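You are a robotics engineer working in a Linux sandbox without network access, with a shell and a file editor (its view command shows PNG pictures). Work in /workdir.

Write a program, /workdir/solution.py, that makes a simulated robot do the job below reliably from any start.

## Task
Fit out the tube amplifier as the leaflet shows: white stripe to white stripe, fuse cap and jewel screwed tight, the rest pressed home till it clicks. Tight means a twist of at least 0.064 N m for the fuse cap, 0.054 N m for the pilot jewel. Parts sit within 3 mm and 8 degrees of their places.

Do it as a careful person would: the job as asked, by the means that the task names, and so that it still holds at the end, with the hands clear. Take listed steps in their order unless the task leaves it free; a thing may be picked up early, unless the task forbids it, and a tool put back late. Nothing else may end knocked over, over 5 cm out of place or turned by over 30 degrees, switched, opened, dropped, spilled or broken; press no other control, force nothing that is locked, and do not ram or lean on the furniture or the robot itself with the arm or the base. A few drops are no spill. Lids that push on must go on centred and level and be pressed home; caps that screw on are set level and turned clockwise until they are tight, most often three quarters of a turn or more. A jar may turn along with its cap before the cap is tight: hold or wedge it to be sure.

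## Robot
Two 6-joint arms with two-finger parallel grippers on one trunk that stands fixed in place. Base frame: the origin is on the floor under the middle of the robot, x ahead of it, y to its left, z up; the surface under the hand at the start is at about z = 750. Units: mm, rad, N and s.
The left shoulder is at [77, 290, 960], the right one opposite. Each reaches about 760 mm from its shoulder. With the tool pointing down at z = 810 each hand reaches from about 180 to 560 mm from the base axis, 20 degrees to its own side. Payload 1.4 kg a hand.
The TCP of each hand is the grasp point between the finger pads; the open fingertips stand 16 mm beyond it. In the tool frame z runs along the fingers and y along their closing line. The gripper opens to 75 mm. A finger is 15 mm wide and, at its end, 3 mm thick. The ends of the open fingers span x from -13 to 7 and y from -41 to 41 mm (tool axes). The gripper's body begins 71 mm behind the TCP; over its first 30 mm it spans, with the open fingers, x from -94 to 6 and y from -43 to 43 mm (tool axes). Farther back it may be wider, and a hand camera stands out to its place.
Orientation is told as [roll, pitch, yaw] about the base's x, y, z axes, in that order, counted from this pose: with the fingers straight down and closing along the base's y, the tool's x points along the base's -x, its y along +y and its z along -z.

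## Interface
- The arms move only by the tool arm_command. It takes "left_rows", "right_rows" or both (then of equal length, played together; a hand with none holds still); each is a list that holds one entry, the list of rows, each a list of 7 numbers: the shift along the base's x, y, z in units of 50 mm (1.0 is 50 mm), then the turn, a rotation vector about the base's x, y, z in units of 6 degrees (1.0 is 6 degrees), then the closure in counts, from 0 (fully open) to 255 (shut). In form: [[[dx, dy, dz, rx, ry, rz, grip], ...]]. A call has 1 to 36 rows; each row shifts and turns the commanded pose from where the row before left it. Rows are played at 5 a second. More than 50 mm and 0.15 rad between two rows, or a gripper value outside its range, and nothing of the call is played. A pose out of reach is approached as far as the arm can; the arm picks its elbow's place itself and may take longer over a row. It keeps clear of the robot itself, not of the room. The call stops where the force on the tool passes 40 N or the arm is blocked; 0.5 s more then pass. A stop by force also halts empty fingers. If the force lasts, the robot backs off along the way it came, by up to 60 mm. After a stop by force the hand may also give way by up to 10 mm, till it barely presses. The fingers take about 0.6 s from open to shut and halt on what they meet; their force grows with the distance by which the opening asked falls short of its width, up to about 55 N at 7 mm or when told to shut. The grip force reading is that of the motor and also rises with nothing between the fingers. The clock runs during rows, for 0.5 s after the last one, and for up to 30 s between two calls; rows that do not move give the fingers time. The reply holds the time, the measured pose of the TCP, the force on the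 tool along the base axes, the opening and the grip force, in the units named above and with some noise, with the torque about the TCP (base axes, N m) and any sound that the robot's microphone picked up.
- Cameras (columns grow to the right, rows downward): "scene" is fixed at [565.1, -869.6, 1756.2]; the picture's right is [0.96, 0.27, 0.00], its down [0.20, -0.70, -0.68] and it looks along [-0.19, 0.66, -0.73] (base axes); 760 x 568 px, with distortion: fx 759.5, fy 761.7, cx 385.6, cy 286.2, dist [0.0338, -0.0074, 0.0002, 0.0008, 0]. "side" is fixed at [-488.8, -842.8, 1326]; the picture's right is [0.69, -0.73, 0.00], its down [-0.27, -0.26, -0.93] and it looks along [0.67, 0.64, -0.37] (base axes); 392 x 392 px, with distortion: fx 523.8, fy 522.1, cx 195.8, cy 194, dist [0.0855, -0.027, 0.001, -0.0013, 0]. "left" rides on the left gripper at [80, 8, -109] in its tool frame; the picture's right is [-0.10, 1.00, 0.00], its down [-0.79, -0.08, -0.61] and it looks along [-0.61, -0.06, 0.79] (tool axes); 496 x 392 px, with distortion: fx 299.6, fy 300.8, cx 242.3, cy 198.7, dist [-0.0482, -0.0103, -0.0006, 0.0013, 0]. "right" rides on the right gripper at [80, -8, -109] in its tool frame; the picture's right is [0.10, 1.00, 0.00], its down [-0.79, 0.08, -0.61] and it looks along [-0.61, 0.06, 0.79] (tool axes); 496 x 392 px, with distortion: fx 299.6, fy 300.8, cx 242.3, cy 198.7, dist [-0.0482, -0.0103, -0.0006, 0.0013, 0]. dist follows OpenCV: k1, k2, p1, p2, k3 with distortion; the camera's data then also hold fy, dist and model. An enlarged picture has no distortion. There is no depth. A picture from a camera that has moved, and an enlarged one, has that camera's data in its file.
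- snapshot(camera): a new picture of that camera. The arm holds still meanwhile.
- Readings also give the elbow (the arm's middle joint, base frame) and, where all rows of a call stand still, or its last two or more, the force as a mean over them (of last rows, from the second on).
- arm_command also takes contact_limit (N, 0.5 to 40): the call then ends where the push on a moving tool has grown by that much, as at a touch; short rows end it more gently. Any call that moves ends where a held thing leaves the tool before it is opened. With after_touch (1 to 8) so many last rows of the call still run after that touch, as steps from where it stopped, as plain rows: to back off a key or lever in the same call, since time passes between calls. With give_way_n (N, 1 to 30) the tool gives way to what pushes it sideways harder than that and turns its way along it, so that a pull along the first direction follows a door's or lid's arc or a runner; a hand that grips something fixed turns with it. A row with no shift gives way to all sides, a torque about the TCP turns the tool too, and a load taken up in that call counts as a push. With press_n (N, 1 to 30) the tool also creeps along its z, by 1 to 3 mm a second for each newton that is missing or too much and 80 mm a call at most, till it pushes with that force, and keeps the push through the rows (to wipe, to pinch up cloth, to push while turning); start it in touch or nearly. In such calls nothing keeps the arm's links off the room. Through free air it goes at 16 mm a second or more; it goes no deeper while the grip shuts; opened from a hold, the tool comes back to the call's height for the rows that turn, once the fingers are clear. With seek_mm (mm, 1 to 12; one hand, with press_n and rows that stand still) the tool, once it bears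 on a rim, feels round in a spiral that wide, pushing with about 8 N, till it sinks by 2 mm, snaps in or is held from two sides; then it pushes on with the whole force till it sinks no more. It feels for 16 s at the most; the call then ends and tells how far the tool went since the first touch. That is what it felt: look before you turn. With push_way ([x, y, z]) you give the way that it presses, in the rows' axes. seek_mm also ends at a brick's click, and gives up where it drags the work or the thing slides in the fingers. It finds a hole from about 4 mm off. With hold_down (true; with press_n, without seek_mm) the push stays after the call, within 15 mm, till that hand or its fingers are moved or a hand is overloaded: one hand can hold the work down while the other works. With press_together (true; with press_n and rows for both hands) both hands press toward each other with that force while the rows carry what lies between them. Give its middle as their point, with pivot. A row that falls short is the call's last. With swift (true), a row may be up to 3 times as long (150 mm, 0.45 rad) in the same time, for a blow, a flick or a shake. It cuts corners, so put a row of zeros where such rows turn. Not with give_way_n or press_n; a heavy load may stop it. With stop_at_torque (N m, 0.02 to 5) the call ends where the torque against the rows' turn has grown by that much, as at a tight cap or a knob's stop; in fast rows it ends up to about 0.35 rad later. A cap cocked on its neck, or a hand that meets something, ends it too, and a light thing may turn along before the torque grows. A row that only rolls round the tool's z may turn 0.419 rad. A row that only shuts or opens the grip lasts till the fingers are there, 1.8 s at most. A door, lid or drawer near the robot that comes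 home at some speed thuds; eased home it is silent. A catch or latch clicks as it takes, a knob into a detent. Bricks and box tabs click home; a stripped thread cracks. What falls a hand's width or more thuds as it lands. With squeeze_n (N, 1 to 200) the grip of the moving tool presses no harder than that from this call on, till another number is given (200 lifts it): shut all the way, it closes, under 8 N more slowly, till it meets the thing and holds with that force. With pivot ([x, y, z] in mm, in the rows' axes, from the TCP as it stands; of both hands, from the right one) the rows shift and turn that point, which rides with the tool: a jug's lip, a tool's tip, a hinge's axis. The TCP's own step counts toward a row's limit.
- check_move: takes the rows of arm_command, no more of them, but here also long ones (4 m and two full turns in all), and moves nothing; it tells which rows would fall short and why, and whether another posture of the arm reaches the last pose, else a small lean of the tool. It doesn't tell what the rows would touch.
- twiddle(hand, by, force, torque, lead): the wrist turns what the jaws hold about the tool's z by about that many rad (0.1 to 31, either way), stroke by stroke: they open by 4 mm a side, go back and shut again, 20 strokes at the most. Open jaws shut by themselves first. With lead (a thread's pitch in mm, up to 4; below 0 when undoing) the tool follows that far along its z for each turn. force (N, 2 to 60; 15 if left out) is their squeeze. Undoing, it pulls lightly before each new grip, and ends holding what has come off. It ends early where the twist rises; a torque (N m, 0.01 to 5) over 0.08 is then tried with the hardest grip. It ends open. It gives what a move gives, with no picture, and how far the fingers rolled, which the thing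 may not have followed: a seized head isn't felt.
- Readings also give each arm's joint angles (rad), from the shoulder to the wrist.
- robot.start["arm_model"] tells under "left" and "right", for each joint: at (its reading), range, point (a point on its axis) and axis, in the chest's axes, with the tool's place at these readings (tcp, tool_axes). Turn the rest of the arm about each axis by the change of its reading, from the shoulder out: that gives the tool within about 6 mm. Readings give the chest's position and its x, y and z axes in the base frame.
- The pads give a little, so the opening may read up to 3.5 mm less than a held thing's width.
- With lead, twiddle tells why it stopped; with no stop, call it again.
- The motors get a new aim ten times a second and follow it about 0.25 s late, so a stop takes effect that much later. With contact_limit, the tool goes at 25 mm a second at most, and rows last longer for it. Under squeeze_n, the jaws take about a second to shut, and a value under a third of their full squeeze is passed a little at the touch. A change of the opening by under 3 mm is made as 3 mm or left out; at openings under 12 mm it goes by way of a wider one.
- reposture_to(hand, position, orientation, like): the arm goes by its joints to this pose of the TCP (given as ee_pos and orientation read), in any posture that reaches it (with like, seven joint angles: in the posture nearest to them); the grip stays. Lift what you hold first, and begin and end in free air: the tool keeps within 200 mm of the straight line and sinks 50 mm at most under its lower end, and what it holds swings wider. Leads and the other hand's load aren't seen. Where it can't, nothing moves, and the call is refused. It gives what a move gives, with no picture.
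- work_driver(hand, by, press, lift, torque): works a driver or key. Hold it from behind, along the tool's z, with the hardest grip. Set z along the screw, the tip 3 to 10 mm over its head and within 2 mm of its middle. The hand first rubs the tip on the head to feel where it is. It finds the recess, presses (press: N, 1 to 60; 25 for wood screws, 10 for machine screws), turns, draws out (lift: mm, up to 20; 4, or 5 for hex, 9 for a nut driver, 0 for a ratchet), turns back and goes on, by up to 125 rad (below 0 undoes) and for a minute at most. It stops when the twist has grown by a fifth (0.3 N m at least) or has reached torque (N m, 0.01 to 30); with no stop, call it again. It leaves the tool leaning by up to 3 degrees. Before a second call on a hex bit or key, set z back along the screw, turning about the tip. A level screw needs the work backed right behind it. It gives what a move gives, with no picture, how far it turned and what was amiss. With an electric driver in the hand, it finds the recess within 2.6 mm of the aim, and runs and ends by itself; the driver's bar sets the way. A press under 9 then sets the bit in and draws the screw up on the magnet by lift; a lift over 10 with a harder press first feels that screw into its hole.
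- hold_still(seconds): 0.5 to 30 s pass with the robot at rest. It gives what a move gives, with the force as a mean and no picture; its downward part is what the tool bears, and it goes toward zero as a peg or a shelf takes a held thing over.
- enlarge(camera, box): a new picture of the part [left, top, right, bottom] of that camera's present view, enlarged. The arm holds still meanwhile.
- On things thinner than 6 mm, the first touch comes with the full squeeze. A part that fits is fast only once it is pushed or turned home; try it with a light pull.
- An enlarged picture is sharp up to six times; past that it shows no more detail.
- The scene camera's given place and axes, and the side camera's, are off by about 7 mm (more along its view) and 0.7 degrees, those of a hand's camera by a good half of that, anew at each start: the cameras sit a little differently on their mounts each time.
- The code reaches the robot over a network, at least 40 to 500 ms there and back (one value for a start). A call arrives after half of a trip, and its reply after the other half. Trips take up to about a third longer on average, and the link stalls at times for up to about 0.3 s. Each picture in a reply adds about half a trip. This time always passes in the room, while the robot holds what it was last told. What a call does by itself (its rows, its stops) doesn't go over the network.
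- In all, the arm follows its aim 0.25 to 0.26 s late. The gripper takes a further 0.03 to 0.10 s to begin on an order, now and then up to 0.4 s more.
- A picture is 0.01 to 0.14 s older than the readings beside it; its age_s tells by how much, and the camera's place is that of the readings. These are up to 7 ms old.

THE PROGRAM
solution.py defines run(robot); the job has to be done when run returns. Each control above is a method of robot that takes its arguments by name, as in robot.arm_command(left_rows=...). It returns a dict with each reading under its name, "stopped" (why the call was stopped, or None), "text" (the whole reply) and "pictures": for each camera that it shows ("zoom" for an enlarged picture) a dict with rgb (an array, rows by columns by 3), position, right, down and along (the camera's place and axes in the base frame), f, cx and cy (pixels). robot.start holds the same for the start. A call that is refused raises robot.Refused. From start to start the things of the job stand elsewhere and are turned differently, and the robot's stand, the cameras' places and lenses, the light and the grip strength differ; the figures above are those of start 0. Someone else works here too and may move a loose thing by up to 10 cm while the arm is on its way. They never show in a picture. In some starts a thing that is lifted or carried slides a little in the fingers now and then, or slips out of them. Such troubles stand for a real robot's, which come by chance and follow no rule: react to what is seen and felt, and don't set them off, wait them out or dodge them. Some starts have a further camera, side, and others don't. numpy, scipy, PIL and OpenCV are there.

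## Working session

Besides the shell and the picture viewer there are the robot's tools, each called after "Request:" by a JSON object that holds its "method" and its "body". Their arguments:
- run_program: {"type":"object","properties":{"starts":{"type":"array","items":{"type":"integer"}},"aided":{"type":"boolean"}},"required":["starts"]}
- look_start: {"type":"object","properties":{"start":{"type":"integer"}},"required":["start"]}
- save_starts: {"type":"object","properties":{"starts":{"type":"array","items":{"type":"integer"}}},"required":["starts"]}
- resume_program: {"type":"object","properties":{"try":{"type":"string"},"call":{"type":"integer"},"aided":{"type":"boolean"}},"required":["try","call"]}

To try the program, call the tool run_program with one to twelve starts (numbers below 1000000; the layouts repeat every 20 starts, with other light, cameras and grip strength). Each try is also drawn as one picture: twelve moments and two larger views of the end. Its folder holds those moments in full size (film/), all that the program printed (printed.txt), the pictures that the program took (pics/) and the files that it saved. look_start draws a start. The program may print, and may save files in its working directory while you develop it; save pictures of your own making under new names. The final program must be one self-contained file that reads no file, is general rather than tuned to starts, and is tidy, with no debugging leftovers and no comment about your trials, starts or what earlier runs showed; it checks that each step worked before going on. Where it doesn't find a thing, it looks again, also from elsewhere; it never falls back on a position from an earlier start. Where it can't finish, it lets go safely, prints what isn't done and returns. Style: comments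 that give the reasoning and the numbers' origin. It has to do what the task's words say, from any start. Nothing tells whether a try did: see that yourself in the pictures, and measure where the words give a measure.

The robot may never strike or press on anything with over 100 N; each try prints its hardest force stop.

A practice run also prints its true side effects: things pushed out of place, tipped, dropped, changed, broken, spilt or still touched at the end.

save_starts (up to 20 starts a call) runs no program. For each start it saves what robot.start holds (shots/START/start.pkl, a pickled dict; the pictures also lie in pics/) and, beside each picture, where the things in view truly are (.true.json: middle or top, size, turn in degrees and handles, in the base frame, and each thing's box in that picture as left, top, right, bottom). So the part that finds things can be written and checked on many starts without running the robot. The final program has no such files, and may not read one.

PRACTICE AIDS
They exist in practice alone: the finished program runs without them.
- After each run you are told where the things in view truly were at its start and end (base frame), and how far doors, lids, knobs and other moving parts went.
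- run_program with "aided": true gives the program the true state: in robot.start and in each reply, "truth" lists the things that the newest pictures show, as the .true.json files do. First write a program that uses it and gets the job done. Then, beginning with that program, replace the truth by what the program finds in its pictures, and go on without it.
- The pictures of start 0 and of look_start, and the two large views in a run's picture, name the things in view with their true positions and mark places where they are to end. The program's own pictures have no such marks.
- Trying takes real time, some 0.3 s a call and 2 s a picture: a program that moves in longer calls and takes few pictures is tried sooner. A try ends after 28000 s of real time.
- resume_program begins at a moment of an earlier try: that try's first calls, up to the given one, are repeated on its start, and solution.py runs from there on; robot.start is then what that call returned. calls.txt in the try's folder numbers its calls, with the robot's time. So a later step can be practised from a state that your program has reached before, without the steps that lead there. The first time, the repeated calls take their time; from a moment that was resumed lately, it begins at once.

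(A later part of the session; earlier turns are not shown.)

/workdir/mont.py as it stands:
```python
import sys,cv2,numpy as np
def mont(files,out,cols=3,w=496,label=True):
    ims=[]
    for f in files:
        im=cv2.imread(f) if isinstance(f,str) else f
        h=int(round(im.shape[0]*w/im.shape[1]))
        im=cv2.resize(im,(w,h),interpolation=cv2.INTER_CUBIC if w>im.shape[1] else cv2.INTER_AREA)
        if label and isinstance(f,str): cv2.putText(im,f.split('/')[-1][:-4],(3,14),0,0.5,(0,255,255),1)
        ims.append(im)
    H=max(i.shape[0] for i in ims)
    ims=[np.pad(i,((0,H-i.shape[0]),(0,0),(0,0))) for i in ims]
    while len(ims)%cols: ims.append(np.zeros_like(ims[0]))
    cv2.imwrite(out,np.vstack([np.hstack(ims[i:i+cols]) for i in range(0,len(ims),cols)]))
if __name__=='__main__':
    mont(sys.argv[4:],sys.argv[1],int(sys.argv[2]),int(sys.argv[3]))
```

Request:
{"method": "run_program", "body": {"starts": [40,41,42,43,44,45,46,47,48,49,50,51], "aided": false}}

```text
start 40: the program ran to its end; ended at 1214 s after 1031 calls; force stops 0; side effects: none; picture: runs/015_start40/film.png
truly, at the start (base frame, mm): mains fuse middle [388.0, 195.0, 776.0], turned -90.0 degrees; fuse cap middle [328.0, 195.0, 770.0], turned -90.0 degrees; pilot jewel middle [328.0, 257.0, 770.0], turned -90.0 degrees; amplifier knob middle [328.0, -235.0, 768.0], turned -90.0 degrees; amplifier knob middle [328.0, -297.0, 768.0], turned -90.0 degrees; amplifier knob middle [328.0, -359.0, 768.0], turned -90.0 degrees; preamp tube middle [392.0, -235.0, 788.0], turned -90.0 degrees; preamp tube middle [392.0, -297.0, 788.0], turned -90.0 degrees; preamp tube middle [392.0, -359.0, 788.0], turned -90.0 degrees; tube shield middle [456.0, -235.0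, 791.0], turned -90.0 degrees; tube shield middle [456.0, -297.0, 791.0], turned -90.0 degrees; tube shield middle [456.0, -359.0, 791.0], turned -90.0 degrees; rectifier tube middle [454.0, 195.0, 810.0], turned -90.0 degrees; power tube middle [454.0, 257.0, 806.0], turned -90.0 degrees; power tube middle [454.0, 319.0, 806.0], turned -90.0 degrees; filter can middle [388.0, 319.0, 800.0], turned -90.0 degrees
truly, at the end (base frame, mm): fuse cap middle [344.0, 60.0, 831.0], turned -90.0 degrees; pilot jewel middle [336.0, 6.0, 815.0], turned -89.0 degrees; amplifier knob middle [338.0, -154.0, 816.0], turned -89.0 degrees; amplifier knob middle [338.0, -102.0, 816.0], turned -90.0 degrees; amplifier knob middle [338.0, -50.0, 816.0], turned -89.0 degrees; preamp tube middle [384.0, 10.0, 836.0], turned -90.0 degrees; preamp tube middle [384.0, -50.0, 836.0], turned -90.0 degrees; preamp tube middle [384.0, -110.0, 836.0], turned -90.0 degrees; tube shield middle [384.0, 10.0, 837.0], turned -90.0 degrees; tube shield middle [384.0, -50.0, 837.0], turned -90.0 degrees; tube shield middle [384.0, -110.0, 837.0], turned -90.0 degrees; rectifier tube middle [436.0, 42.0, 855.0], turned -90.0 degrees; power tube middle [436.0, -20.0, 851.0], turned -90.0 degrees; power tube middle [436.0, -82.0, 851.0], turned -91.0 degrees; filter can middle [366.0, 110.0, 845.0], turned -90.0 degrees; paper roll middle [575.0, 155.0, 778.0], turned 180.0 degrees

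start 41: the program ran to its end; ended at 1279 s after 1069 calls; force stops 0; side effects: none; picture: runs/015_start41/film.png
truly, at the start (base frame, mm): mains fuse middle [388.0, 195.0, 776.0], turned -90.0 degrees; fuse cap middle [328.0, 195.0, 770.0], turned -90.0 degrees; pilot jewel middle [328.0, 257.0, 770.0], turned -90.0 degrees; amplifier knob middle [328.0, -235.0, 768.0], turned -90.0 degrees; amplifier knob middle [328.0, -297.0, 768.0], turned -90.0 degrees; amplifier knob middle [328.0, -359.0, 768.0], turned -90.0 degrees; preamp tube middle [392.0, -235.0, 788.0], turned -90.0 degrees; preamp tube middle [392.0, -297.0, 788.0], turned -90.0 degrees; preamp tube middle [392.0, -359.0, 788.0], turned -90.0 degrees; tube shield middle [456.0, -235.0, 791.0], turned -90.0 degrees; tube shield middle [456.0, -297.0, 791.0], turned -90.0 degrees; tube shield middle [456.0, -359.0, 791.0], turned -90.0 degrees; rectifier tube middle [454.0, 195.0, 810.0], turned -90.0 degrees; power tube middle [454.0, 257.0, 806.0], turned -90.0 degrees; power tube middle [454.0, 319.0, 806.0], turned -90.0 degrees; filter can middle [388.0, 319.0, 800.0], turned -90.0 degrees
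truly, at the end (base frame, mm): fuse cap middle [344.0, 60.0, 831.0], turned -90.0 degrees; pilot jewel middle [336.0, 6.0, 815.0], turned -90.0 degrees; amplifier knob middle [338.0, -154.0, 816.0], turned -90.0 degrees; amplifier knob middle [338.0, -102.0, 816.0], turned -89.0 degrees; amplifier knob middle [338.0, -50.0, 816.0], turned -89.0 degrees; preamp tube middle [384.0, 10.0, 836.0], turned -90.0 degrees; preamp tube middle [384.0, -50.0, 836.0], turned -90.0 degrees; preamp tube middle [384.0, -110.0, 836.0], turned -91.0 degrees; tube shield middle [384.0, 10.0, 837.0], turned -90.0 degrees; tube shield middle [384.0, -50.0, 837.0], turned -91.0 degrees; tube shield middle [384.0, -110.0, 837.0], turned -91.0 degrees; rectifier tube middle [436.0, 42.0, 855.0], turned -90.0 degrees; power tube middle [436.0, -20.0, 851.0], turned -90.0 degrees; power tube middle [436.0, -82.0, 851.0], turned -92.0 degrees; filter can middle [366.0, 110.0, 845.0], turned -90.0 degrees; paper roll middle [575.0, 155.0, 778.0], turned 180.0 degrees

start 42: the program ran to its end; ended at 1171 s after 1027 calls; force stops 0; side effects: none; picture: runs/015_start42/film.png
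truly, at the start (base frame, mm): mains fuse middle [388.0, 195.0, 776.0], turned -90.0 degrees; fuse cap middle [328.0, 195.0, 770.0], turned -90.0 degrees; pilot jewel middle [328.0, 257.0, 770.0], turned -90.0 degrees; amplifier knob middle [328.0, -235.0, 768.0], turned -90.0 degrees; amplifier knob middle [328.0, -297.0, 768.0], turned -90.0 degrees; amplifier knob middle [328.0, -359.0, 768.0], turned -90.0 degrees; preamp tube middle [392.0, -235.0, 788.0], turned -90.0 degrees; preamp tube middle [392.0, -297.0, 788.0], turned -90.0 degrees; preamp tube middle [392.0, -359.0, 788.0], turned -90.0 degrees; tube shield middle [456.0, -235.0, 791.0], turned -90.0 degrees; tube shield middle [456.0, -297.0, 791.0], turned -90.0 degrees; tube shield middle [456.0, -359.0, 791.0], turned -90.0 degrees; rectifier tube middle [454.0, 195.0, 810.0], turned -90.0 degrees; power tube middle [454.0, 257.0, 806.0], turned -90.0 degrees; power tube middle [454.0, 319.0, 806.0], turned -90.0 degrees; filter can middle [388.0, 319.0, 800.0], turned -90.0 degrees
truly, at the end (base frame, mm): fuse cap middle [344.0, 60.0, 831.0], turned -90.0 degrees; pilot jewel middle [336.0, 6.0, 815.0], turned -90.0 degrees; amplifier knob middle [338.0, -154.0, 816.0], turned -89.0 degrees; amplifier knob middle [338.0, -102.0, 816.0], turned -90.0 degrees; amplifier knob middle [338.0, -50.0, 816.0], turned -90.0 degrees; preamp tube middle [384.0, 10.0, 836.0], turned -90.0 degrees; preamp tube middle [384.0, -50.0, 836.0], turned -90.0 degrees; preamp tube middle [384.0, -110.0, 836.0], turned -90.0 degrees; tube shield middle [384.0, 10.0, 837.0], turned -90.0 degrees; tube shield middle [384.0, -50.0, 837.0], turned -90.0 degrees; tube shield middle [384.0, -110.0, 837.0], turned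 -90.0 degrees; rectifier tube middle [436.0, 42.0, 855.0], turned -90.0 degrees; power tube middle [436.0, -20.0, 851.0], turned -90.0 degrees; power tube middle [436.0, -82.0, 851.0], turned -90.0 degrees; filter can middle [366.0, 110.0, 845.0], turned -89.0 degrees; amplifier chassis middle [392.0, -20.0, 811.0], turned -90.0 degrees

start 43: the program ran to its end; ended at 1346 s after 1022 calls; force stops 0; side effects: none; picture: runs/015_start43/film.png
truly, at the start (base frame, mm): mains fuse middle [388.0, 195.0, 776.0], turned -90.0 degrees; fuse cap middle [328.0, 195.0, 770.0], turned -90.0 degrees; pilot jewel middle [328.0, 257.0, 770.0], turned -90.0 degrees; amplifier knob middle [328.0, -235.0, 768.0], turned -90.0 degrees; amplifier knob middle [328.0, -297.0, 768.0], turned -90.0 degrees; amplifier knob middle [328.0, -359.0, 768.0], turned -90.0 degrees; preamp tube middle [392.0, -235.0, 788.0], turned -90.0 degrees; preamp tube middle [392.0, -297.0, 788.0], turned -90.0 degrees; preamp tube middle [392.0, -359.0, 788.0], turned -90.0 degrees; tube shield middle [456.0, -235.0, 791.0], turned -90.0 degrees; tube shield middle [456.0, -297.0, 791.0], turned -90.0 degrees; tube shield middle [456.0, -359.0, 791.0], turned -90.0 degrees; rectifier tube middle [454.0, 195.0, 810.0], turned -90.0 degrees; power tube middle [454.0, 257.0, 806.0], turned -90.0 degrees; power tube middle [454.0, 319.0, 806.0], turned -90.0 degrees; filter can middle [388.0, 319.0, 800.0], turned -90.0 degrees
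truly, at the end (base frame, mm): fuse cap middle [344.0, 60.0, 831.0], turned -90.0 degrees; pilot jewel middle [336.0, 6.0, 815.0], turned -90.0 degrees; amplifier knob middle [338.0, -154.0, 816.0], turned -89.0 degrees; amplifier knob middle [338.0, -102.0, 816.0], turned -94.0 degrees; amplifier knob middle [338.0, -50.0, 816.0], turned -88.0 degrees; preamp tube middle [384.0, 10.0, 836.0], turned -90.0 degrees; preamp tube middle [384.0, -50.0, 836.0], turned -90.0 degrees; preamp tube middle [384.0, -110.0, 836.0], turned -90.0 degrees; tube shield middle [384.0, 10.0, 837.0], turned -89.0 degrees; tube shield middle [384.0, -50.0, 837.0], turned -90.0 degrees; tube shield middle [384.0, -110.0, 837.0], turned -90.0 degrees; rectifier tube middle [436.0, 42.0, 855.0], turned -90.0 degrees; power tube middle [436.0, -20.0, 851.0], turned -89.0 degrees; power tube middle [436.0, -82.0, 851.0], turned -84.0 degrees; filter can middle [366.0, 110.0, 845.0], turned -90.0 degrees; paper roll middle [575.0, 155.0, 778.0], turned 180.0 degrees

start 44: the program ran to its end; ended at 1499 s after 1132 calls; force stops 0; side effects: none; picture: runs/015_start44/film.png
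truly, at the start (base frame, mm): mains fuse middle [388.0, 195.0, 776.0], turned -90.0 degrees; fuse cap middle [328.0, 195.0, 770.0], turned -90.0 degrees; pilot jewel middle [328.0, 257.0, 770.0], turned -90.0 degrees; amplifier knob middle [328.0, -235.0, 768.0], turned -90.0 degrees; amplifier knob middle [328.0, -297.0, 768.0], turned -90.0 degrees; amplifier knob middle [328.0, -359.0, 768.0], turned -90.0 degrees; preamp tube middle [392.0, -235.0, 788.0], turned -90.0 degrees; preamp tube middle [392.0, -297.0, 788.0], turned -90.0 degrees; preamp tube middle [392.0, -359.0, 788.0], turned -90.0 degrees; tube shield middle [456.0, -235.0, 791.0], turned -90.0 degrees; tube shield middle [456.0, -297.0, 791.0], turned -90.0 degrees; tube shield middle [456.0, -359.0, 791.0], turned -90.0 degrees; rectifier tube middle [454.0, 195.0, 810.0], turned -90.0 degrees; power tube middle [454.0, 257.0, 806.0], turned -90.0 degrees; power tube middle [454.0, 319.0, 806.0], turned -90.0 degrees; filter can middle [388.0, 319.0, 800.0], turned -90.0 degrees
truly, at the end (base frame, mm): fuse cap middle [344.0, 60.0, 831.0], turned -89.0 degrees; pilot jewel middle [336.0, 6.0, 815.0], turned -90.0 degrees; amplifier knob middle [338.0, -154.0, 816.0], turned -89.0 degrees; amplifier knob middle [338.0, -102.0, 816.0], turned -88.0 degrees; amplifier knob middle [338.0, -50.0, 816.0], turned -88.0 degrees; preamp tube middle [384.0, 10.0, 836.0], turned -90.0 degrees; preamp tube middle [384.0, -50.0, 836.0], turned -90.0 degrees; preamp tube middle [384.0, -110.0, 836.0], turned -90.0 degrees; tube shield middle [384.0, 10.0, 837.0], turned -89.0 degrees; tube shield middle [384.0, -50.0, 837.0], turned -90.0 degrees; tube shield middle [384.0, -110.0, 837.0], turned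 -90.0 degrees; rectifier tube middle [436.0, 42.0, 855.0], turned -90.0 degrees; power tube middle [436.0, -20.0, 851.0], turned -90.0 degrees; power tube middle [436.0, -82.0, 851.0], turned -90.0 degrees; filter can middle [366.0, 110.0, 845.0], turned -90.0 degrees; paper roll middle [575.0, 155.0, 778.0], turned 180.0 degrees

start 45: the program ran to its end; ended at 1217 s after 938 calls; force stops 0; side effects: none; picture: runs/015_start45/film.png
truly, at the start (base frame, mm): mains fuse middle [388.0, 195.0, 776.0], turned -90.0 degrees; fuse cap middle [328.0, 195.0, 770.0], turned -90.0 degrees; pilot jewel middle [328.0, 257.0, 770.0], turned -90.0 degrees; amplifier knob middle [328.0, -235.0, 768.0], turned -90.0 degrees; amplifier knob middle [328.0, -297.0, 768.0], turned -90.0 degrees; amplifier knob middle [328.0, -359.0, 768.0], turned -90.0 degrees; preamp tube middle [392.0, -235.0, 788.0], turned -90.0 degrees; preamp tube middle [392.0, -297.0, 788.0], turned -90.0 degrees; preamp tube middle [392.0, -359.0, 788.0], turned -90.0 degrees; tube shield middle [456.0, -235.0, 791.0], turned -90.0 degrees; tube shield middle [456.0, -297.0, 791.0], turned -90.0 degrees; tube shield middle [456.0, -359.0, 791.0], turned -90.0 degrees; rectifier tube middle [454.0, 195.0, 810.0], turned -90.0 degrees; power tube middle [454.0, 257.0, 806.0], turned -90.0 degrees; power tube middle [454.0, 319.0, 806.0], turned -90.0 degrees; filter can middle [388.0, 319.0, 800.0], turned -90.0 degrees
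truly, at the end (base frame, mm): fuse cap middle [344.0, 60.0, 831.0], turned -89.0 degrees; pilot jewel middle [336.0, 6.0, 815.0], turned -90.0 degrees; amplifier knob middle [338.0, -154.0, 816.0], turned -91.0 degrees; amplifier knob middle [338.0, -102.0, 816.0], turned -90.0 degrees; amplifier knob middle [338.0, -50.0, 816.0], turned -90.0 degrees; preamp tube middle [384.0, 10.0, 836.0], turned -90.0 degrees; preamp tube middle [384.0, -50.0, 836.0], turned -91.0 degrees; preamp tube middle [384.0, -110.0, 836.0], turned -91.0 degrees; tube shield middle [384.0, 10.0, 837.0], turned -90.0 degrees; tube shield middle [384.0, -50.0, 837.0], turned -90.0 degrees; tube shield middle [384.0, -110.0, 837.0], turned -91.0 degrees; rectifier tube middle [436.0, 42.0, 855.0], turned -90.0 degrees; power tube middle [436.0, -82.0, 851.0], turned -89.0 degrees; power tube middle [436.0, -20.0, 851.0], turned -90.0 degrees; filter can middle [366.0, 110.0, 845.0], turned -89.0 degrees; paper roll middle [575.0, 155.0, 778.0], turned 180.0 degrees

start 46: the program ran to its end; ended at 269 s after 142 calls; force stops 0; side effects: none; picture: runs/015_start46/film.png
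truly, at the start (base frame, mm): mains fuse middle [388.0, 195.0, 776.0], turned -90.0 degrees; fuse cap middle [328.0, 195.0, 770.0], turned -90.0 degrees; pilot jewel middle [328.0, 257.0, 770.0], turned -90.0 degrees; amplifier knob middle [328.0, -235.0, 768.0], turned -90.0 degrees; amplifier knob middle [328.0, -297.0, 768.0], turned -90.0 degrees; amplifier knob middle [328.0, -359.0, 768.0], turned -90.0 degrees; preamp tube middle [392.0, -235.0, 788.0], turned -90.0 degrees; preamp tube middle [392.0, -297.0, 788.0], turned -90.0 degrees; preamp tube middle [392.0, -359.0, 788.0], turned -90.0 degrees; tube shield middle [456.0, -235.0, 791.0], turned -90.0 degrees; tube shield middle [456.0, -297.0, 791.0], turned -90.0 degrees; tube shield middle [456.0, -359.0, 791.0], turned -90.0 degrees; rectifier tube middle [454.0, 195.0, 810.0], turned -90.0 degrees; power tube middle [454.0, 257.0, 806.0], turned -90.0 degrees; power tube middle [454.0, 319.0, 806.0], turned -90.0 degrees; filter can middle [388.0, 319.0, 800.0], turned -90.0 degrees
truly, at the end (base frame, mm): mains fuse middle [388.0, 195.0, 776.0], turned -91.0 degrees; fuse cap middle [328.0, 195.0, 770.0], turned -90.0 degrees; pilot jewel middle [328.0, 257.0, 770.0], turned -90.0 degrees; amplifier knob middle [328.0, -235.0, 768.0], turned -90.0 degrees; amplifier knob middle [328.0, -297.0, 768.0], turned -90.0 degrees; amplifier knob middle [328.0, -359.0, 768.0], turned -90.0 degrees; preamp tube middle [392.0, -235.0, 788.0], turned -90.0 degrees; preamp tube middle [392.0, -297.0, 788.0], turned -90.0 degrees; preamp tube middle [392.0, -359.0, 788.0], turned -90.0 degrees; tube shield middle [456.0, -235.0, 791.0], turned -90.0 degrees; tube shield middle [456.0, -297.0, 791.0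], turned -90.0 degrees; tube shield middle [456.0, -359.0, 791.0], turned -90.0 degrees; rectifier tube middle [454.0, 195.0, 810.0], turned -90.0 degrees; power tube middle [454.0, 257.0, 806.0], turned -90.0 degrees; power tube middle [454.0, 319.0, 806.0], turned -90.0 degrees; filter can middle [388.0, 319.0, 800.0], turned -90.0 degrees
TROUBLE no fuse is in sight and within reach 53
TROUBLE the fuse is no longer where it stood 97
TROUBLE the fuse is no longer where it stood 139
TROUBLE the left arm was stopped on its way (stopped in row 4 (left hand): the held thing left the tool; the commanded pose is now the measured one) 142

start 47: the program ran to its end; ended at 1217 s after 1024 calls; force stops 0; side effects: none; picture: runs/015_start47/film.png
truly, at the start (base frame, mm): mains fuse middle [388.0, 195.0, 776.0], turned -90.0 degrees; fuse cap middle [328.0, 195.0, 770.0], turned -90.0 degrees; pilot jewel middle [328.0, 257.0, 770.0], turned -90.0 degrees; amplifier knob middle [328.0, -235.0, 768.0], turned -90.0 degrees; amplifier knob middle [328.0, -297.0, 768.0], turned -90.0 degrees; amplifier knob middle [328.0, -359.0, 768.0], turned -90.0 degrees; preamp tube middle [392.0, -235.0, 788.0], turned -90.0 degrees; preamp tube middle [392.0, -297.0, 788.0], turned -90.0 degrees; preamp tube middle [392.0, -359.0, 788.0], turned -90.0 degrees; tube shield middle [456.0, -235.0, 791.0], turned -90.0 degrees; tube shield middle [456.0, -297.0, 791.0], turned -90.0 degrees; tube shield middle [456.0, -359.0, 791.0], turned -90.0 degrees; rectifier tube middle [454.0, 195.0, 810.0], turned -90.0 degrees; power tube middle [454.0, 257.0, 806.0], turned -90.0 degrees; power tube middle [454.0, 319.0, 806.0], turned -90.0 degrees; filter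 can middle [388.0, 319.0, 800.0], turned -90.0 degrees
truly, at the end (base frame, mm): fuse cap middle [344.0, 60.0, 831.0], turned -90.0 degrees; pilot jewel middle [336.0, 6.0, 815.0], turned -89.0 degrees; amplifier knob middle [338.0, -50.0, 816.0], turned -90.0 degrees; amplifier knob middle [338.0, -102.0, 816.0], turned -91.0 degrees; amplifier knob middle [338.0, -154.0, 816.0], turned -97.0 degrees; preamp tube middle [384.0, 10.0, 836.0], turned -90.0 degrees; preamp tube middle [384.0, -50.0, 836.0], turned -91.0 degrees; preamp tube middle [384.0, -110.0, 836.0], turned -91.0 degrees; tube shield middle [384.0, 10.0, 837.0], turned -90.0 degrees; tube shield middle [384.0, -50.0, 837.0], turned -91.0 degrees; tube shield middle [384.0, -110.0, 837.0], turned -91.0 degrees; rectifier tube middle [436.0, 42.0, 855.0], turned -90.0 degrees; power tube middle [436.0, -82.0, 851.0], turned -90.0 degrees; power tube middle [436.0, -20.0, 851.0], turned -91.0 degrees; filter can middle [366.0, 110.0, 845.0], turned -90.0 degrees; paper roll middle [575.0, 155.0, 778.0], turned 180.0 degrees
TROUBLE the knob is no longer where it stood 283

start 48: the program ran to its end; ended at 1372 s after 1085 calls; force stops 0; side effects: none; picture: runs/015_start48/film.png
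truly, at the start (base frame, mm): mains fuse middle [388.0, 195.0, 776.0], turned -90.0 degrees; fuse cap middle [328.0, 195.0, 770.0], turned -90.0 degrees; pilot jewel middle [328.0, 257.0, 770.0], turned -90.0 degrees; amplifier knob middle [328.0, -235.0, 768.0], turned -90.0 degrees; amplifier knob middle [328.0, -297.0, 768.0], turned -90.0 degrees; amplifier knob middle [328.0, -359.0, 768.0], turned -90.0 degrees; preamp tube middle [392.0, -235.0, 788.0], turned -90.0 degrees; preamp tube middle [392.0, -297.0, 788.0], turned -90.0 degrees; preamp tube middle [392.0, -359.0, 788.0], turned -90.0 degrees; tube shield middle [456.0, -235.0, 791.0], turned -90.0 degrees; tube shield middle [456.0, -297.0, 791.0], turned -90.0 degrees; tube shield middle [456.0, -359.0, 791.0], turned -90.0 degrees; rectifier tube middle [454.0, 195.0, 810.0], turned -90.0 degrees; power tube middle [454.0, 257.0, 806.0], turned -90.0 degrees; power tube middle [454.0, 319.0, 806.0], turned -90.0 degrees; filter can middle [388.0, 319.0, 800.0], turned -90.0 degrees
truly, at the end (base frame, mm): fuse cap middle [344.0, 60.0, 831.0], turned -90.0 degrees; pilot jewel middle [336.0, 6.0, 815.0], turned -90.0 degrees; amplifier knob middle [338.0, -154.0, 816.0], turned -90.0 degrees; amplifier knob middle [338.0, -102.0, 816.0], turned -89.0 degrees; amplifier knob middle [338.0, -50.0, 816.0], turned -89.0 degrees; preamp tube middle [384.0, 10.0, 836.0], turned -90.0 degrees; preamp tube middle [384.0, -50.0, 836.0], turned -90.0 degrees; preamp tube middle [384.0, -110.0, 836.0], turned -90.0 degrees; tube shield middle [384.0, 10.0, 837.0], turned -90.0 degrees; tube shield middle [384.0, -50.0, 837.0], turned -90.0 degrees; tube shield middle [384.0, -110.0, 837.0], turned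 -91.0 degrees; rectifier tube middle [436.0, 42.0, 855.0], turned -90.0 degrees; power tube middle [436.0, -20.0, 851.0], turned -90.0 degrees; power tube middle [436.0, -82.0, 851.0], turned -85.0 degrees; filter can middle [366.0, 110.0, 845.0], turned -90.0 degrees; paper roll middle [575.0, 155.0, 778.0], turned 180.0 degrees

start 49: the program ran to its end; ended at 1151 s after 861 calls; force stops 0; side effects: none; picture: runs/015_start49/film.png
truly, at the start (base frame, mm): mains fuse middle [388.0, 195.0, 776.0], turned -90.0 degrees; fuse cap middle [328.0, 195.0, 770.0], turned -90.0 degrees; pilot jewel middle [328.0, 257.0, 770.0], turned -90.0 degrees; amplifier knob middle [328.0, -235.0, 768.0], turned -90.0 degrees; amplifier knob middle [328.0, -297.0, 768.0], turned -90.0 degrees; amplifier knob middle [328.0, -359.0, 768.0], turned -90.0 degrees; preamp tube middle [392.0, -235.0, 788.0], turned -90.0 degrees; preamp tube middle [392.0, -297.0, 788.0], turned -90.0 degrees; preamp tube middle [392.0, -359.0, 788.0], turned -90.0 degrees; tube shield middle [456.0, -235.0, 791.0], turned -90.0 degrees; tube shield middle [456.0, -297.0, 791.0], turned -90.0 degrees; tube shield middle [456.0, -359.0, 791.0], turned -90.0 degrees; rectifier tube middle [454.0, 195.0, 810.0], turned -90.0 degrees; power tube middle [454.0, 257.0, 806.0], turned -90.0 degrees; power tube middle [454.0, 319.0, 806.0], turned -90.0 degrees; filter can middle [388.0, 319.0, 800.0], turned -90.0 degrees
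truly, at the end (base frame, mm): fuse cap middle [344.0, 60.0, 831.0], turned -90.0 degrees; pilot jewel middle [336.0, 6.0, 815.0], turned -89.0 degrees; amplifier knob middle [338.0, -154.0, 816.0], turned -92.0 degrees; amplifier knob middle [338.0, -102.0, 816.0], turned -90.0 degrees; amplifier knob middle [338.0, -50.0, 816.0], turned -89.0 degrees; preamp tube middle [384.0, 10.0, 836.0], turned -90.0 degrees; preamp tube middle [384.0, -50.0, 836.0], turned -90.0 degrees; preamp tube middle [384.0, -110.0, 836.0], turned -90.0 degrees; tube shield middle [384.0, 10.0, 837.0], turned -90.0 degrees; tube shield middle [384.0, -50.0, 837.0], turned -90.0 degrees; tube shield middle [384.0, -110.0, 837.0], turned -90.0 degrees; rectifier tube middle [454.0, 195.0, 810.0], turned -90.0 degrees; power tube middle [436.0, -82.0, 851.0], turned -90.0 degrees; power tube middle [454.0, 319.0, 806.0], turned -90.0 degrees; filter can middle [388.0, 319.0, 800.0], turned -90.0 degrees; paper roll middle [575.0, 155.0, 778.0], turned 180.0 degrees
TROUBLE the power tube is no longer where it stood 826
TROUBLE no power tube is in sight and within reach 844
TROUBLE no power tube is in sight and within reach 860

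start 50: the program ran to its end; ended at 393 s after 244 calls; force stops 0; side effects: none; picture: runs/015_start50/film.png
truly, at the start (base frame, mm): mains fuse middle [388.0, 195.0, 776.0], turned -90.0 degrees; fuse cap middle [328.0, 195.0, 770.0], turned -90.0 degrees; pilot jewel middle [328.0, 257.0, 770.0], turned -90.0 degrees; amplifier knob middle [328.0, -235.0, 768.0], turned -90.0 degrees; amplifier knob middle [328.0, -297.0, 768.0], turned -90.0 degrees; amplifier knob middle [328.0, -359.0, 768.0], turned -90.0 degrees; preamp tube middle [392.0, -235.0, 788.0], turned -90.0 degrees; preamp tube middle [392.0, -297.0, 788.0], turned -90.0 degrees; preamp tube middle [392.0, -359.0, 788.0], turned -90.0 degrees; tube shield middle [456.0, -235.0, 791.0], turned -90.0 degrees; tube shield middle [456.0, -297.0, 791.0], turned -90.0 degrees; tube shield middle [456.0, -359.0, 791.0], turned -90.0 degrees; rectifier tube middle [454.0, 195.0, 810.0], turned -90.0 degrees; power tube middle [454.0, 257.0, 806.0], turned -90.0 degrees; power tube middle [454.0, 319.0, 806.0], turned -90.0 degrees; filter can middle [388.0, 319.0, 800.0], turned -90.0 degrees
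truly, at the end (base frame, mm): mains fuse middle [344.0, 60.0, 821.0], turned -91.0 degrees; fuse cap middle [344.0, 60.0, 831.0], turned -89.0 degrees; pilot jewel middle [365.0, 169.0, 770.0], turned -101.0 degrees; amplifier knob middle [328.0, -235.0, 768.0], turned -90.0 degrees; amplifier knob middle [328.0, -297.0, 768.0], turned -90.0 degrees; amplifier knob middle [328.0, -359.0, 768.0], turned -90.0 degrees; preamp tube middle [392.0, -235.0, 788.0], turned -90.0 degrees; preamp tube middle [392.0, -297.0, 788.0], turned -90.0 degrees; preamp tube middle [392.0, -359.0, 788.0], turned -90.0 degrees; tube shield middle [456.0, -235.0, 791.0], turned -90.0 degrees; tube shield middle [456.0, -297.0, 791.0], turned -90.0 degrees; tube shield middle [456.0, -359.0, 791.0], turned -90.0 degrees; rectifier tube middle [454.0, 195.0, 810.0], turned -90.0 degrees; power tube middle [454.0, 257.0, 806.0], turned -90.0 degrees; power tube middle [454.0, 319.0, 806.0], turned -90.0 degrees; filter can middle [388.0, 319.0, 800.0], turned -90.0 degrees
TROUBLE the jewel is no longer where it stood 210
TROUBLE no jewel is in sight and within reach 227
TROUBLE no jewel is in sight and within reach 243

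start 51: the program ran to its end; ended at 1294 s after 994 calls; force stops 0; side effects: none; picture: runs/015_start51/film.png
truly, at the start (base frame, mm): mains fuse middle [388.0, 195.0, 776.0], turned -90.0 degrees; fuse cap middle [328.0, 195.0, 770.0], turned -90.0 degrees; pilot jewel middle [328.0, 257.0, 770.0], turned -90.0 degrees; amplifier knob middle [328.0, -235.0, 768.0], turned -90.0 degrees; amplifier knob middle [328.0, -297.0, 768.0], turned -90.0 degrees; amplifier knob middle [328.0, -359.0, 768.0], turned -90.0 degrees; preamp tube middle [392.0, -235.0, 788.0], turned -90.0 degrees; preamp tube middle [392.0, -297.0, 788.0], turned -90.0 degrees; preamp tube middle [392.0, -359.0, 788.0], turned -90.0 degrees; tube shield middle [456.0, -235.0, 791.0], turned -90.0 degrees; tube shield middle [456.0, -297.0, 791.0], turned -90.0 degrees; tube shield middle [456.0, -359.0, 791.0], turned -90.0 degrees; rectifier tube middle [454.0, 195.0, 810.0], turned -90.0 degrees; power tube middle [454.0, 257.0, 806.0], turned -90.0 degrees; power tube middle [454.0, 319.0, 806.0], turned -90.0 degrees; filter can middle [388.0, 319.0, 800.0], turned -90.0 degrees
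truly, at the end (base frame, mm): fuse cap middle [344.0, 60.0, 831.0], turned -89.0 degrees; pilot jewel middle [336.0, 6.0, 815.0], turned -90.0 degrees; amplifier knob middle [338.0, -154.0, 816.0], turned -90.0 degrees; amplifier knob middle [338.0, -102.0, 816.0], turned -90.0 degrees; amplifier knob middle [338.0, -50.0, 816.0], turned -89.0 degrees; preamp tube middle [384.0, 10.0, 836.0], turned -90.0 degrees; preamp tube middle [384.0, -50.0, 836.0], turned -90.0 degrees; preamp tube middle [384.0, -110.0, 836.0], turned -90.0 degrees; tube shield middle [384.0, 10.0, 837.0], turned -90.0 degrees; tube shield middle [384.0, -50.0, 837.0], turned -90.0 degrees; tube shield middle [384.0, -110.0, 837.0], turned -90.0 degrees; rectifier tube middle [436.0, 42.0, 855.0], turned -90.0 degrees; power tube middle [436.0, -20.0, 851.0], turned -90.0 degrees; power tube middle [436.0, -82.0, 851.0], turned -90.0 degrees; filter can middle [366.0, 110.0, 845.0], turned -89.0 degrees; amplifier leaflet middle [599.0, -186.0, 881.0], turned -88.0 degrees
```

```bash
cd /workdir; cp solution.py tmp/dev_015.py; python3 summ.py 15
```

```text
015_start40 ['16']  Fu:1/0 | Cap:1/1 ......TT. | Jw:1/3 .....TT. | K:1/1 25N | K:1/0 16N | K:1/1 18N | V:1/0 24N | V:1/1 19N | V:1/0 16N | S:2/3 25N | S:1/0 25N | S:4/9 26N | P:1/1 10N | P:1/1 18N | Can:1/0 24N | R:1/0 14N ['1773'] 
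015_start41 ['16']  Fu:1/0 | Cap:1/2 ......TT. | Jw:1/1 .....TT. | K:1/1 14N | K:4/9 20N | K:1/0 25N | V:1/1 22N | V:1/0 24N | V:1/1 23N | S:3/7 25N | S:1/0 19N | S:1/1 27N | P:1/2 19N | P:1/1 18N | Can:1/1 17N | R:1/1 24N ['1870'] 
015_start42 ['16']  Fu:1/0 | Cap:2/4 ......TT. | Jw:1/1 ..T...TT. | K:1/0 25N | K:1/2 13N | K:1/1 12N | V:1/0 15N | V:1/1 24N | V:1/0 20N | S:1/0 27N | S:4/9 17N | S:1/3 24N | P:1/1 11N | P:1/1 10N | Can:1/1 19N | R:1/1 14N ['1742'] 
015_start43 ['15', '16']  Fu:1/1 | Cap:1/2 .....TT. | Jw:1/1 .....TT. | K:1/1 24N | K:2/5 25N | K:1/0 19N | V:1/1 26N | V:1/0 19N | V:1/1 15N | S:1/0 17N | S:1/3 19N | S:3/6 25N | P:1/1 22N | P:1/0 9N | Can:1/0 19N | R:1/0 11N ['1939'] 
015_start44 ['16']  Fu:1/0 | Cap:1/3 ......TT. | Jw:1/0 .....TT. | K:5/12 26N | K:2/4 23N | K:1/0 20N | V:1/1 21N | V:1/1 20N | V:1/1 26N | S:3/6 17N | S:1/1 18N | S:3/6 22N | P:1/0 14N | P:1/0 13N | Can:1/1 19N | R:1/0 15N ['2197'] 
015_start45 ['16']  Fu:1/0 | Cap:1/2 ......TT. | Jw:1/1 .....TT. | K:1/0 19N | K:1/1 22N | K:1/2 25N | V:1/0 18N | V:1/1 15N | V:1/1 20N | S:1/1 20N | S:1/1 21N | S:2/3 28N | P:1/0 22N | P:1/0 18N | Can:1/1 17N | R:1/1 18N ['1752'] 
015_start46 ['11', '9', '11', '13'] ['no fuse is in sight and within reach'] Fu:0/0 !!the fuse is no longer where it stood NOTDONE | Fu:0/0 !!the fuse is no longer where it stood !!the left arm was stopped on its way (stopped in row 4 (left  NOTDONE ['398'] 
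015_start47 ['14', '16']  Fu:1/0 | Cap:1/2 ......TT. | Jw:1/1 .....TT. | K:0/0 !!the knob is no longer where it stood NOTDONE | K:1/2 17N | K:1/1 13N | K:2/6 13N | V:1/0 16N | V:1/1 14N | V:1/1 18N | S:1/0 18N | S:1/1 21N | S:3/6 18N | P:1/1 11N | P:1/1 9N | Can:1/0 15N | R:1/1 9N ['1795'] 
015_start48 ['16']  Fu:1/0 | Cap:1/1 ......TT. | Jw:1/1 ....TT. | K:1/0 22N | K:1/0 14N | K:1/1 29N | V:1/1 14N | V:1/1 21N | V:1/1 23N | S:4/10 27N | S:3/6 20N | S:4/9 16N | P:1/0 14N | P:1/0 10N | Can:1/0 24N | R:1/2 10N ['1968'] 
015_start49 ['15', '16']  Fu:1/1 | Cap:1/0 ......TT. | Jw:1/1 ....TT. | K:1/1 14N | K:1/0 23N | K:1/0 16N | V:1/0 11N | V:1/0 20N | V:1/0 26N | S:2/3 20N | S:1/2 19N | S:1/3 23N | P:1/1 1N | P:0/0 !!the power tube is no longer where it stood !!no power tube is in sight and within reach !!no power tube is in sight and within reach NOTDONE ['1620'] 
015_start50 ['16']  Fu:1/1 | Cap:2/5 ......TT. | Jw:0/0  !!the jewel is no longer where it stood !!no jewel is in sight and within reach !!no jewel is in sight and within reach NOTDONE ['622'] 
015_start51 ['16']  Fu:1/1 | Cap:4/11 ......TT. | Jw:1/1 .....TT. | K:1/0 19N | K:1/0 20N | K:1/2 14N | V:1/0 23N | V:1/1 15N | V:1/0 17N | S:1/0 23N | S:1/2 26N | S:1/0 23N | P:1/3 14N | P:1/1 13N | Can:1/1 22N | R:1/1 20N ['1870'] 
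```

```bash
cd /workdir && grep -E "=====|TROUBLE|SURVEY|fit ov" runs/015_start46/dev.txt | sed -E 's/ sd \[[^]]*\]//' | cut -c1-140 | head -40
```

```text
   fit ov001 #0 find_chassis/locate_chassis step [  1.76  -9.29 -14.9    1.95   1.41  -1.4 ] share 0.33 n 1211 0.4s
   fit ov002 #0 find_chassis/locate_chassis step [ 0.81  0.63 -3.74  0.08  0.7  -0.  ] share 0.32 n 1204 0.3s
   fit ov003 #0 find_chassis/locate_chassis step [11.    3.72 -7.55  1.82 -4.97 -0.15] share 0.32 n 1269 0.4s
   fit ov004 #0 find_chassis/locate_chassis step [-1.81  2.07 11.85 -0.37  0.17 -1.09] share 0.35 n 1207 0.4s
   fit ov005 #0 find_chassis/locate_chassis step [-3.76 -6.52 10.84  0.57 -3.01 -0.  ] share 0.70 n 1113 0.4s
   fit ov006 #0 find_chassis/locate_chassis step [-4.95 -9.74 14.2  -1.84 -1.55 -1.3 ] share 0.47 n 1095 0.4s
   fit ov007 #0 find_chassis/locate_chassis step [-4.4  -6.12 10.85  0.42 -3.03 -5.73] share 0.70 n 1113 0.4s
   fit ov008 #0 find_chassis/locate_chassis step [-3.62 -5.54 -3.97 -4.59 -6.41  0.85] share 0.30 n 1183 0.4s
   fit ov009 #0 find_chassis/locate_chassis step [ -3.25  -7.66 -41.65   3.65   2.58  -0.67] share 0.26 n 953 0.4s
   fit ov010 #0 find_chassis/locate_chassis step [  4.76 -11.68  -1.51   0.48  -3.84   2.87] share 0.24 n 957 0.4s
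   fit ov011 #0 find_chassis/locate_chassis step [-1.02  0.48  5.09  4.4   5.79 -2.86] share 0.23 n 1049 0.4s
   fit ov012 #0 find_chassis/locate_chassis step [ 7.49 -0.6  -5.07  1.78 -2.93 -1.52] share 0.25 n 980 0.4s
   fit ov013 #0 find_chassis/locate_chassis step [-5.03 -0.48  1.97 -0.6   0.09  0.27] share 0.84 n 1287 0.4s
   fit ov014 #0 find_chassis/locate_chassis step [-5.04  0.01  1.99 -0.61  0.11 -5.45] share 0.84 n 1287 0.5s
   fit ov015 #0 find_chassis/locate_chassis step [-4.95 -0.98  1.99 -0.6   0.06  6.  ] share 0.84 n 1287 0.5s
   fit ov016 #0 find_chassis/locate_chassis step [ 2.85  5.06  3.29  0.53 -4.93 -0.11] share 0.47 n 1236 0.4s
   fit ov017 #9 calibrate/run step [ 0.82 -2.35  3.27 -0.05 -0.07 -0.1 ] share 0.87 n 694 1.9s
   fit ov018 #11 place_camera/look step [ 38.01 -12.06 -74.02  -1.23   1.77   0.54] share 0.57 n 191 0.4s
   fit ov019 #20 calibrate/run step [-0.02 -3.83 -4.97  0.15 -0.01  0.36] share 0.90 n 665 2.4s
   fit ov020 #22 place_camera/look step [ 4.19 10.25 -0.53  0.8  -3.03  1.65] share 0.87 n 863 0.8s
   fit ov021 #26 place_camera/look step [ 16.35 -17.41   8.91   0.36  -5.03   0.54] share 0.33 n 475 0.8s
   fit ov022 #29 place_camera/look step [ 2.51 -0.28 28.74 -0.22 -2.2   1.49] share 0.44 n 162 0.7s
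   fit ov023 #34 place_camera/look step [-9.63 -7.1  -0.98 -0.88  0.1  -0.01] share 0.84 n 556 1.1s
   fit ov024 #37 place_camera/look step [ 0.75 -0.72  0.04 -0.09 -0.04 -0.03] share 0.86 n 228 0.5s
SURVEY 11 of 16 [0.4, 0.1, 0.4, 0.3, 0.5, 0.2, 28.5, 0.4, 0.4, 0.1, 28.3]
   fit ov025 #42 place_camera/look step [4.12 9.1  2.98 0.57 0.29 0.32] share 0.24 n 497 0.9s
   fit ov026 #45 place_camera/look step [-5.69 -0.51  2.8  -2.52 -0.93 -0.14] share 0.31 n 670 1.2s
   fit ov027 #50 place_camera/look step [-0.68  0.25 -0.3  -0.33 -0.26  0.01] share 0.88 n 1211 1.1s
   fit ov028 #53 place_camera/look step [-0.06  0.03  0.02 -0.22  0.17 -0.05] share 0.86 n 1638 1.4s
SURVEY 9 of 16 [0.3, 0.1, 0.3, 0.4, 0.2, 0.4, 0.3, 0.3, 0.2]
TROUBLE no fuse is in sight and within reach
   fit ov029 #58 place_camera/look step [-2.57  4.86 -0.15 -1.44 -0.63  0.92] share 0.30 n 482 0.6s
   fit ov030 #61 place_camera/look step [ 1.23  3.88  2.87  0.17  0.07 -0.79] share 0.41 n 176 0.4s
   fit ov031 #66 place_camera/look step [-0.33  1.    0.16 -0.08 -0.08  0.14] share 0.87 n 1473 0.6s
   fit ov032 #69 place_camera/look step [ 0.34 -0.14  0.22 -0.02 -0.08 -0.1 ] share 0.85 n 998 0.3s
SURVEY 11 of 16 [0.3, 0.2, 0.3, 0.2, 25.0, 0.3, 0.4, 0.5, 0.3, 0.1, 13.1]
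   fit ov033 #74 place_camera/look step [-1.61 12.08  4.98 -0.08 -0.59 -0.11] share 0.40 n 484 0.3s
   fit ov034 #77 place_camera/look step [-6.41 -5.11  1.81  0.61 -1.79  2.19] share 0.29 n 768 0.2s
   fit ov035 #82 place_camera/look step [ 0.01 -0.16 -0.11 -0.06  0.    0.  ] share 0.86 n 1207 0.2s
   fit ov036 #85 place_camera/look step [-0.23 -0.18  0.02 -0.02  0.   -0.09] share 0.85 n 1645 0.3s
```

```bash
cd /workdir && grep CHASSIS runs/015_start46/dev.txt; python3 -c "
from mont import mont; import cv2,glob
mont([cv2.imread(glob.glob(f'runs/015_start46/ov{n:03d}*')[0]) for n in (9,18,5,21)],'tmp/a.png',2,640)"
```

```text
CHASSIS [-6.57  1.71 -1.15  0.    0.    1.57]
```

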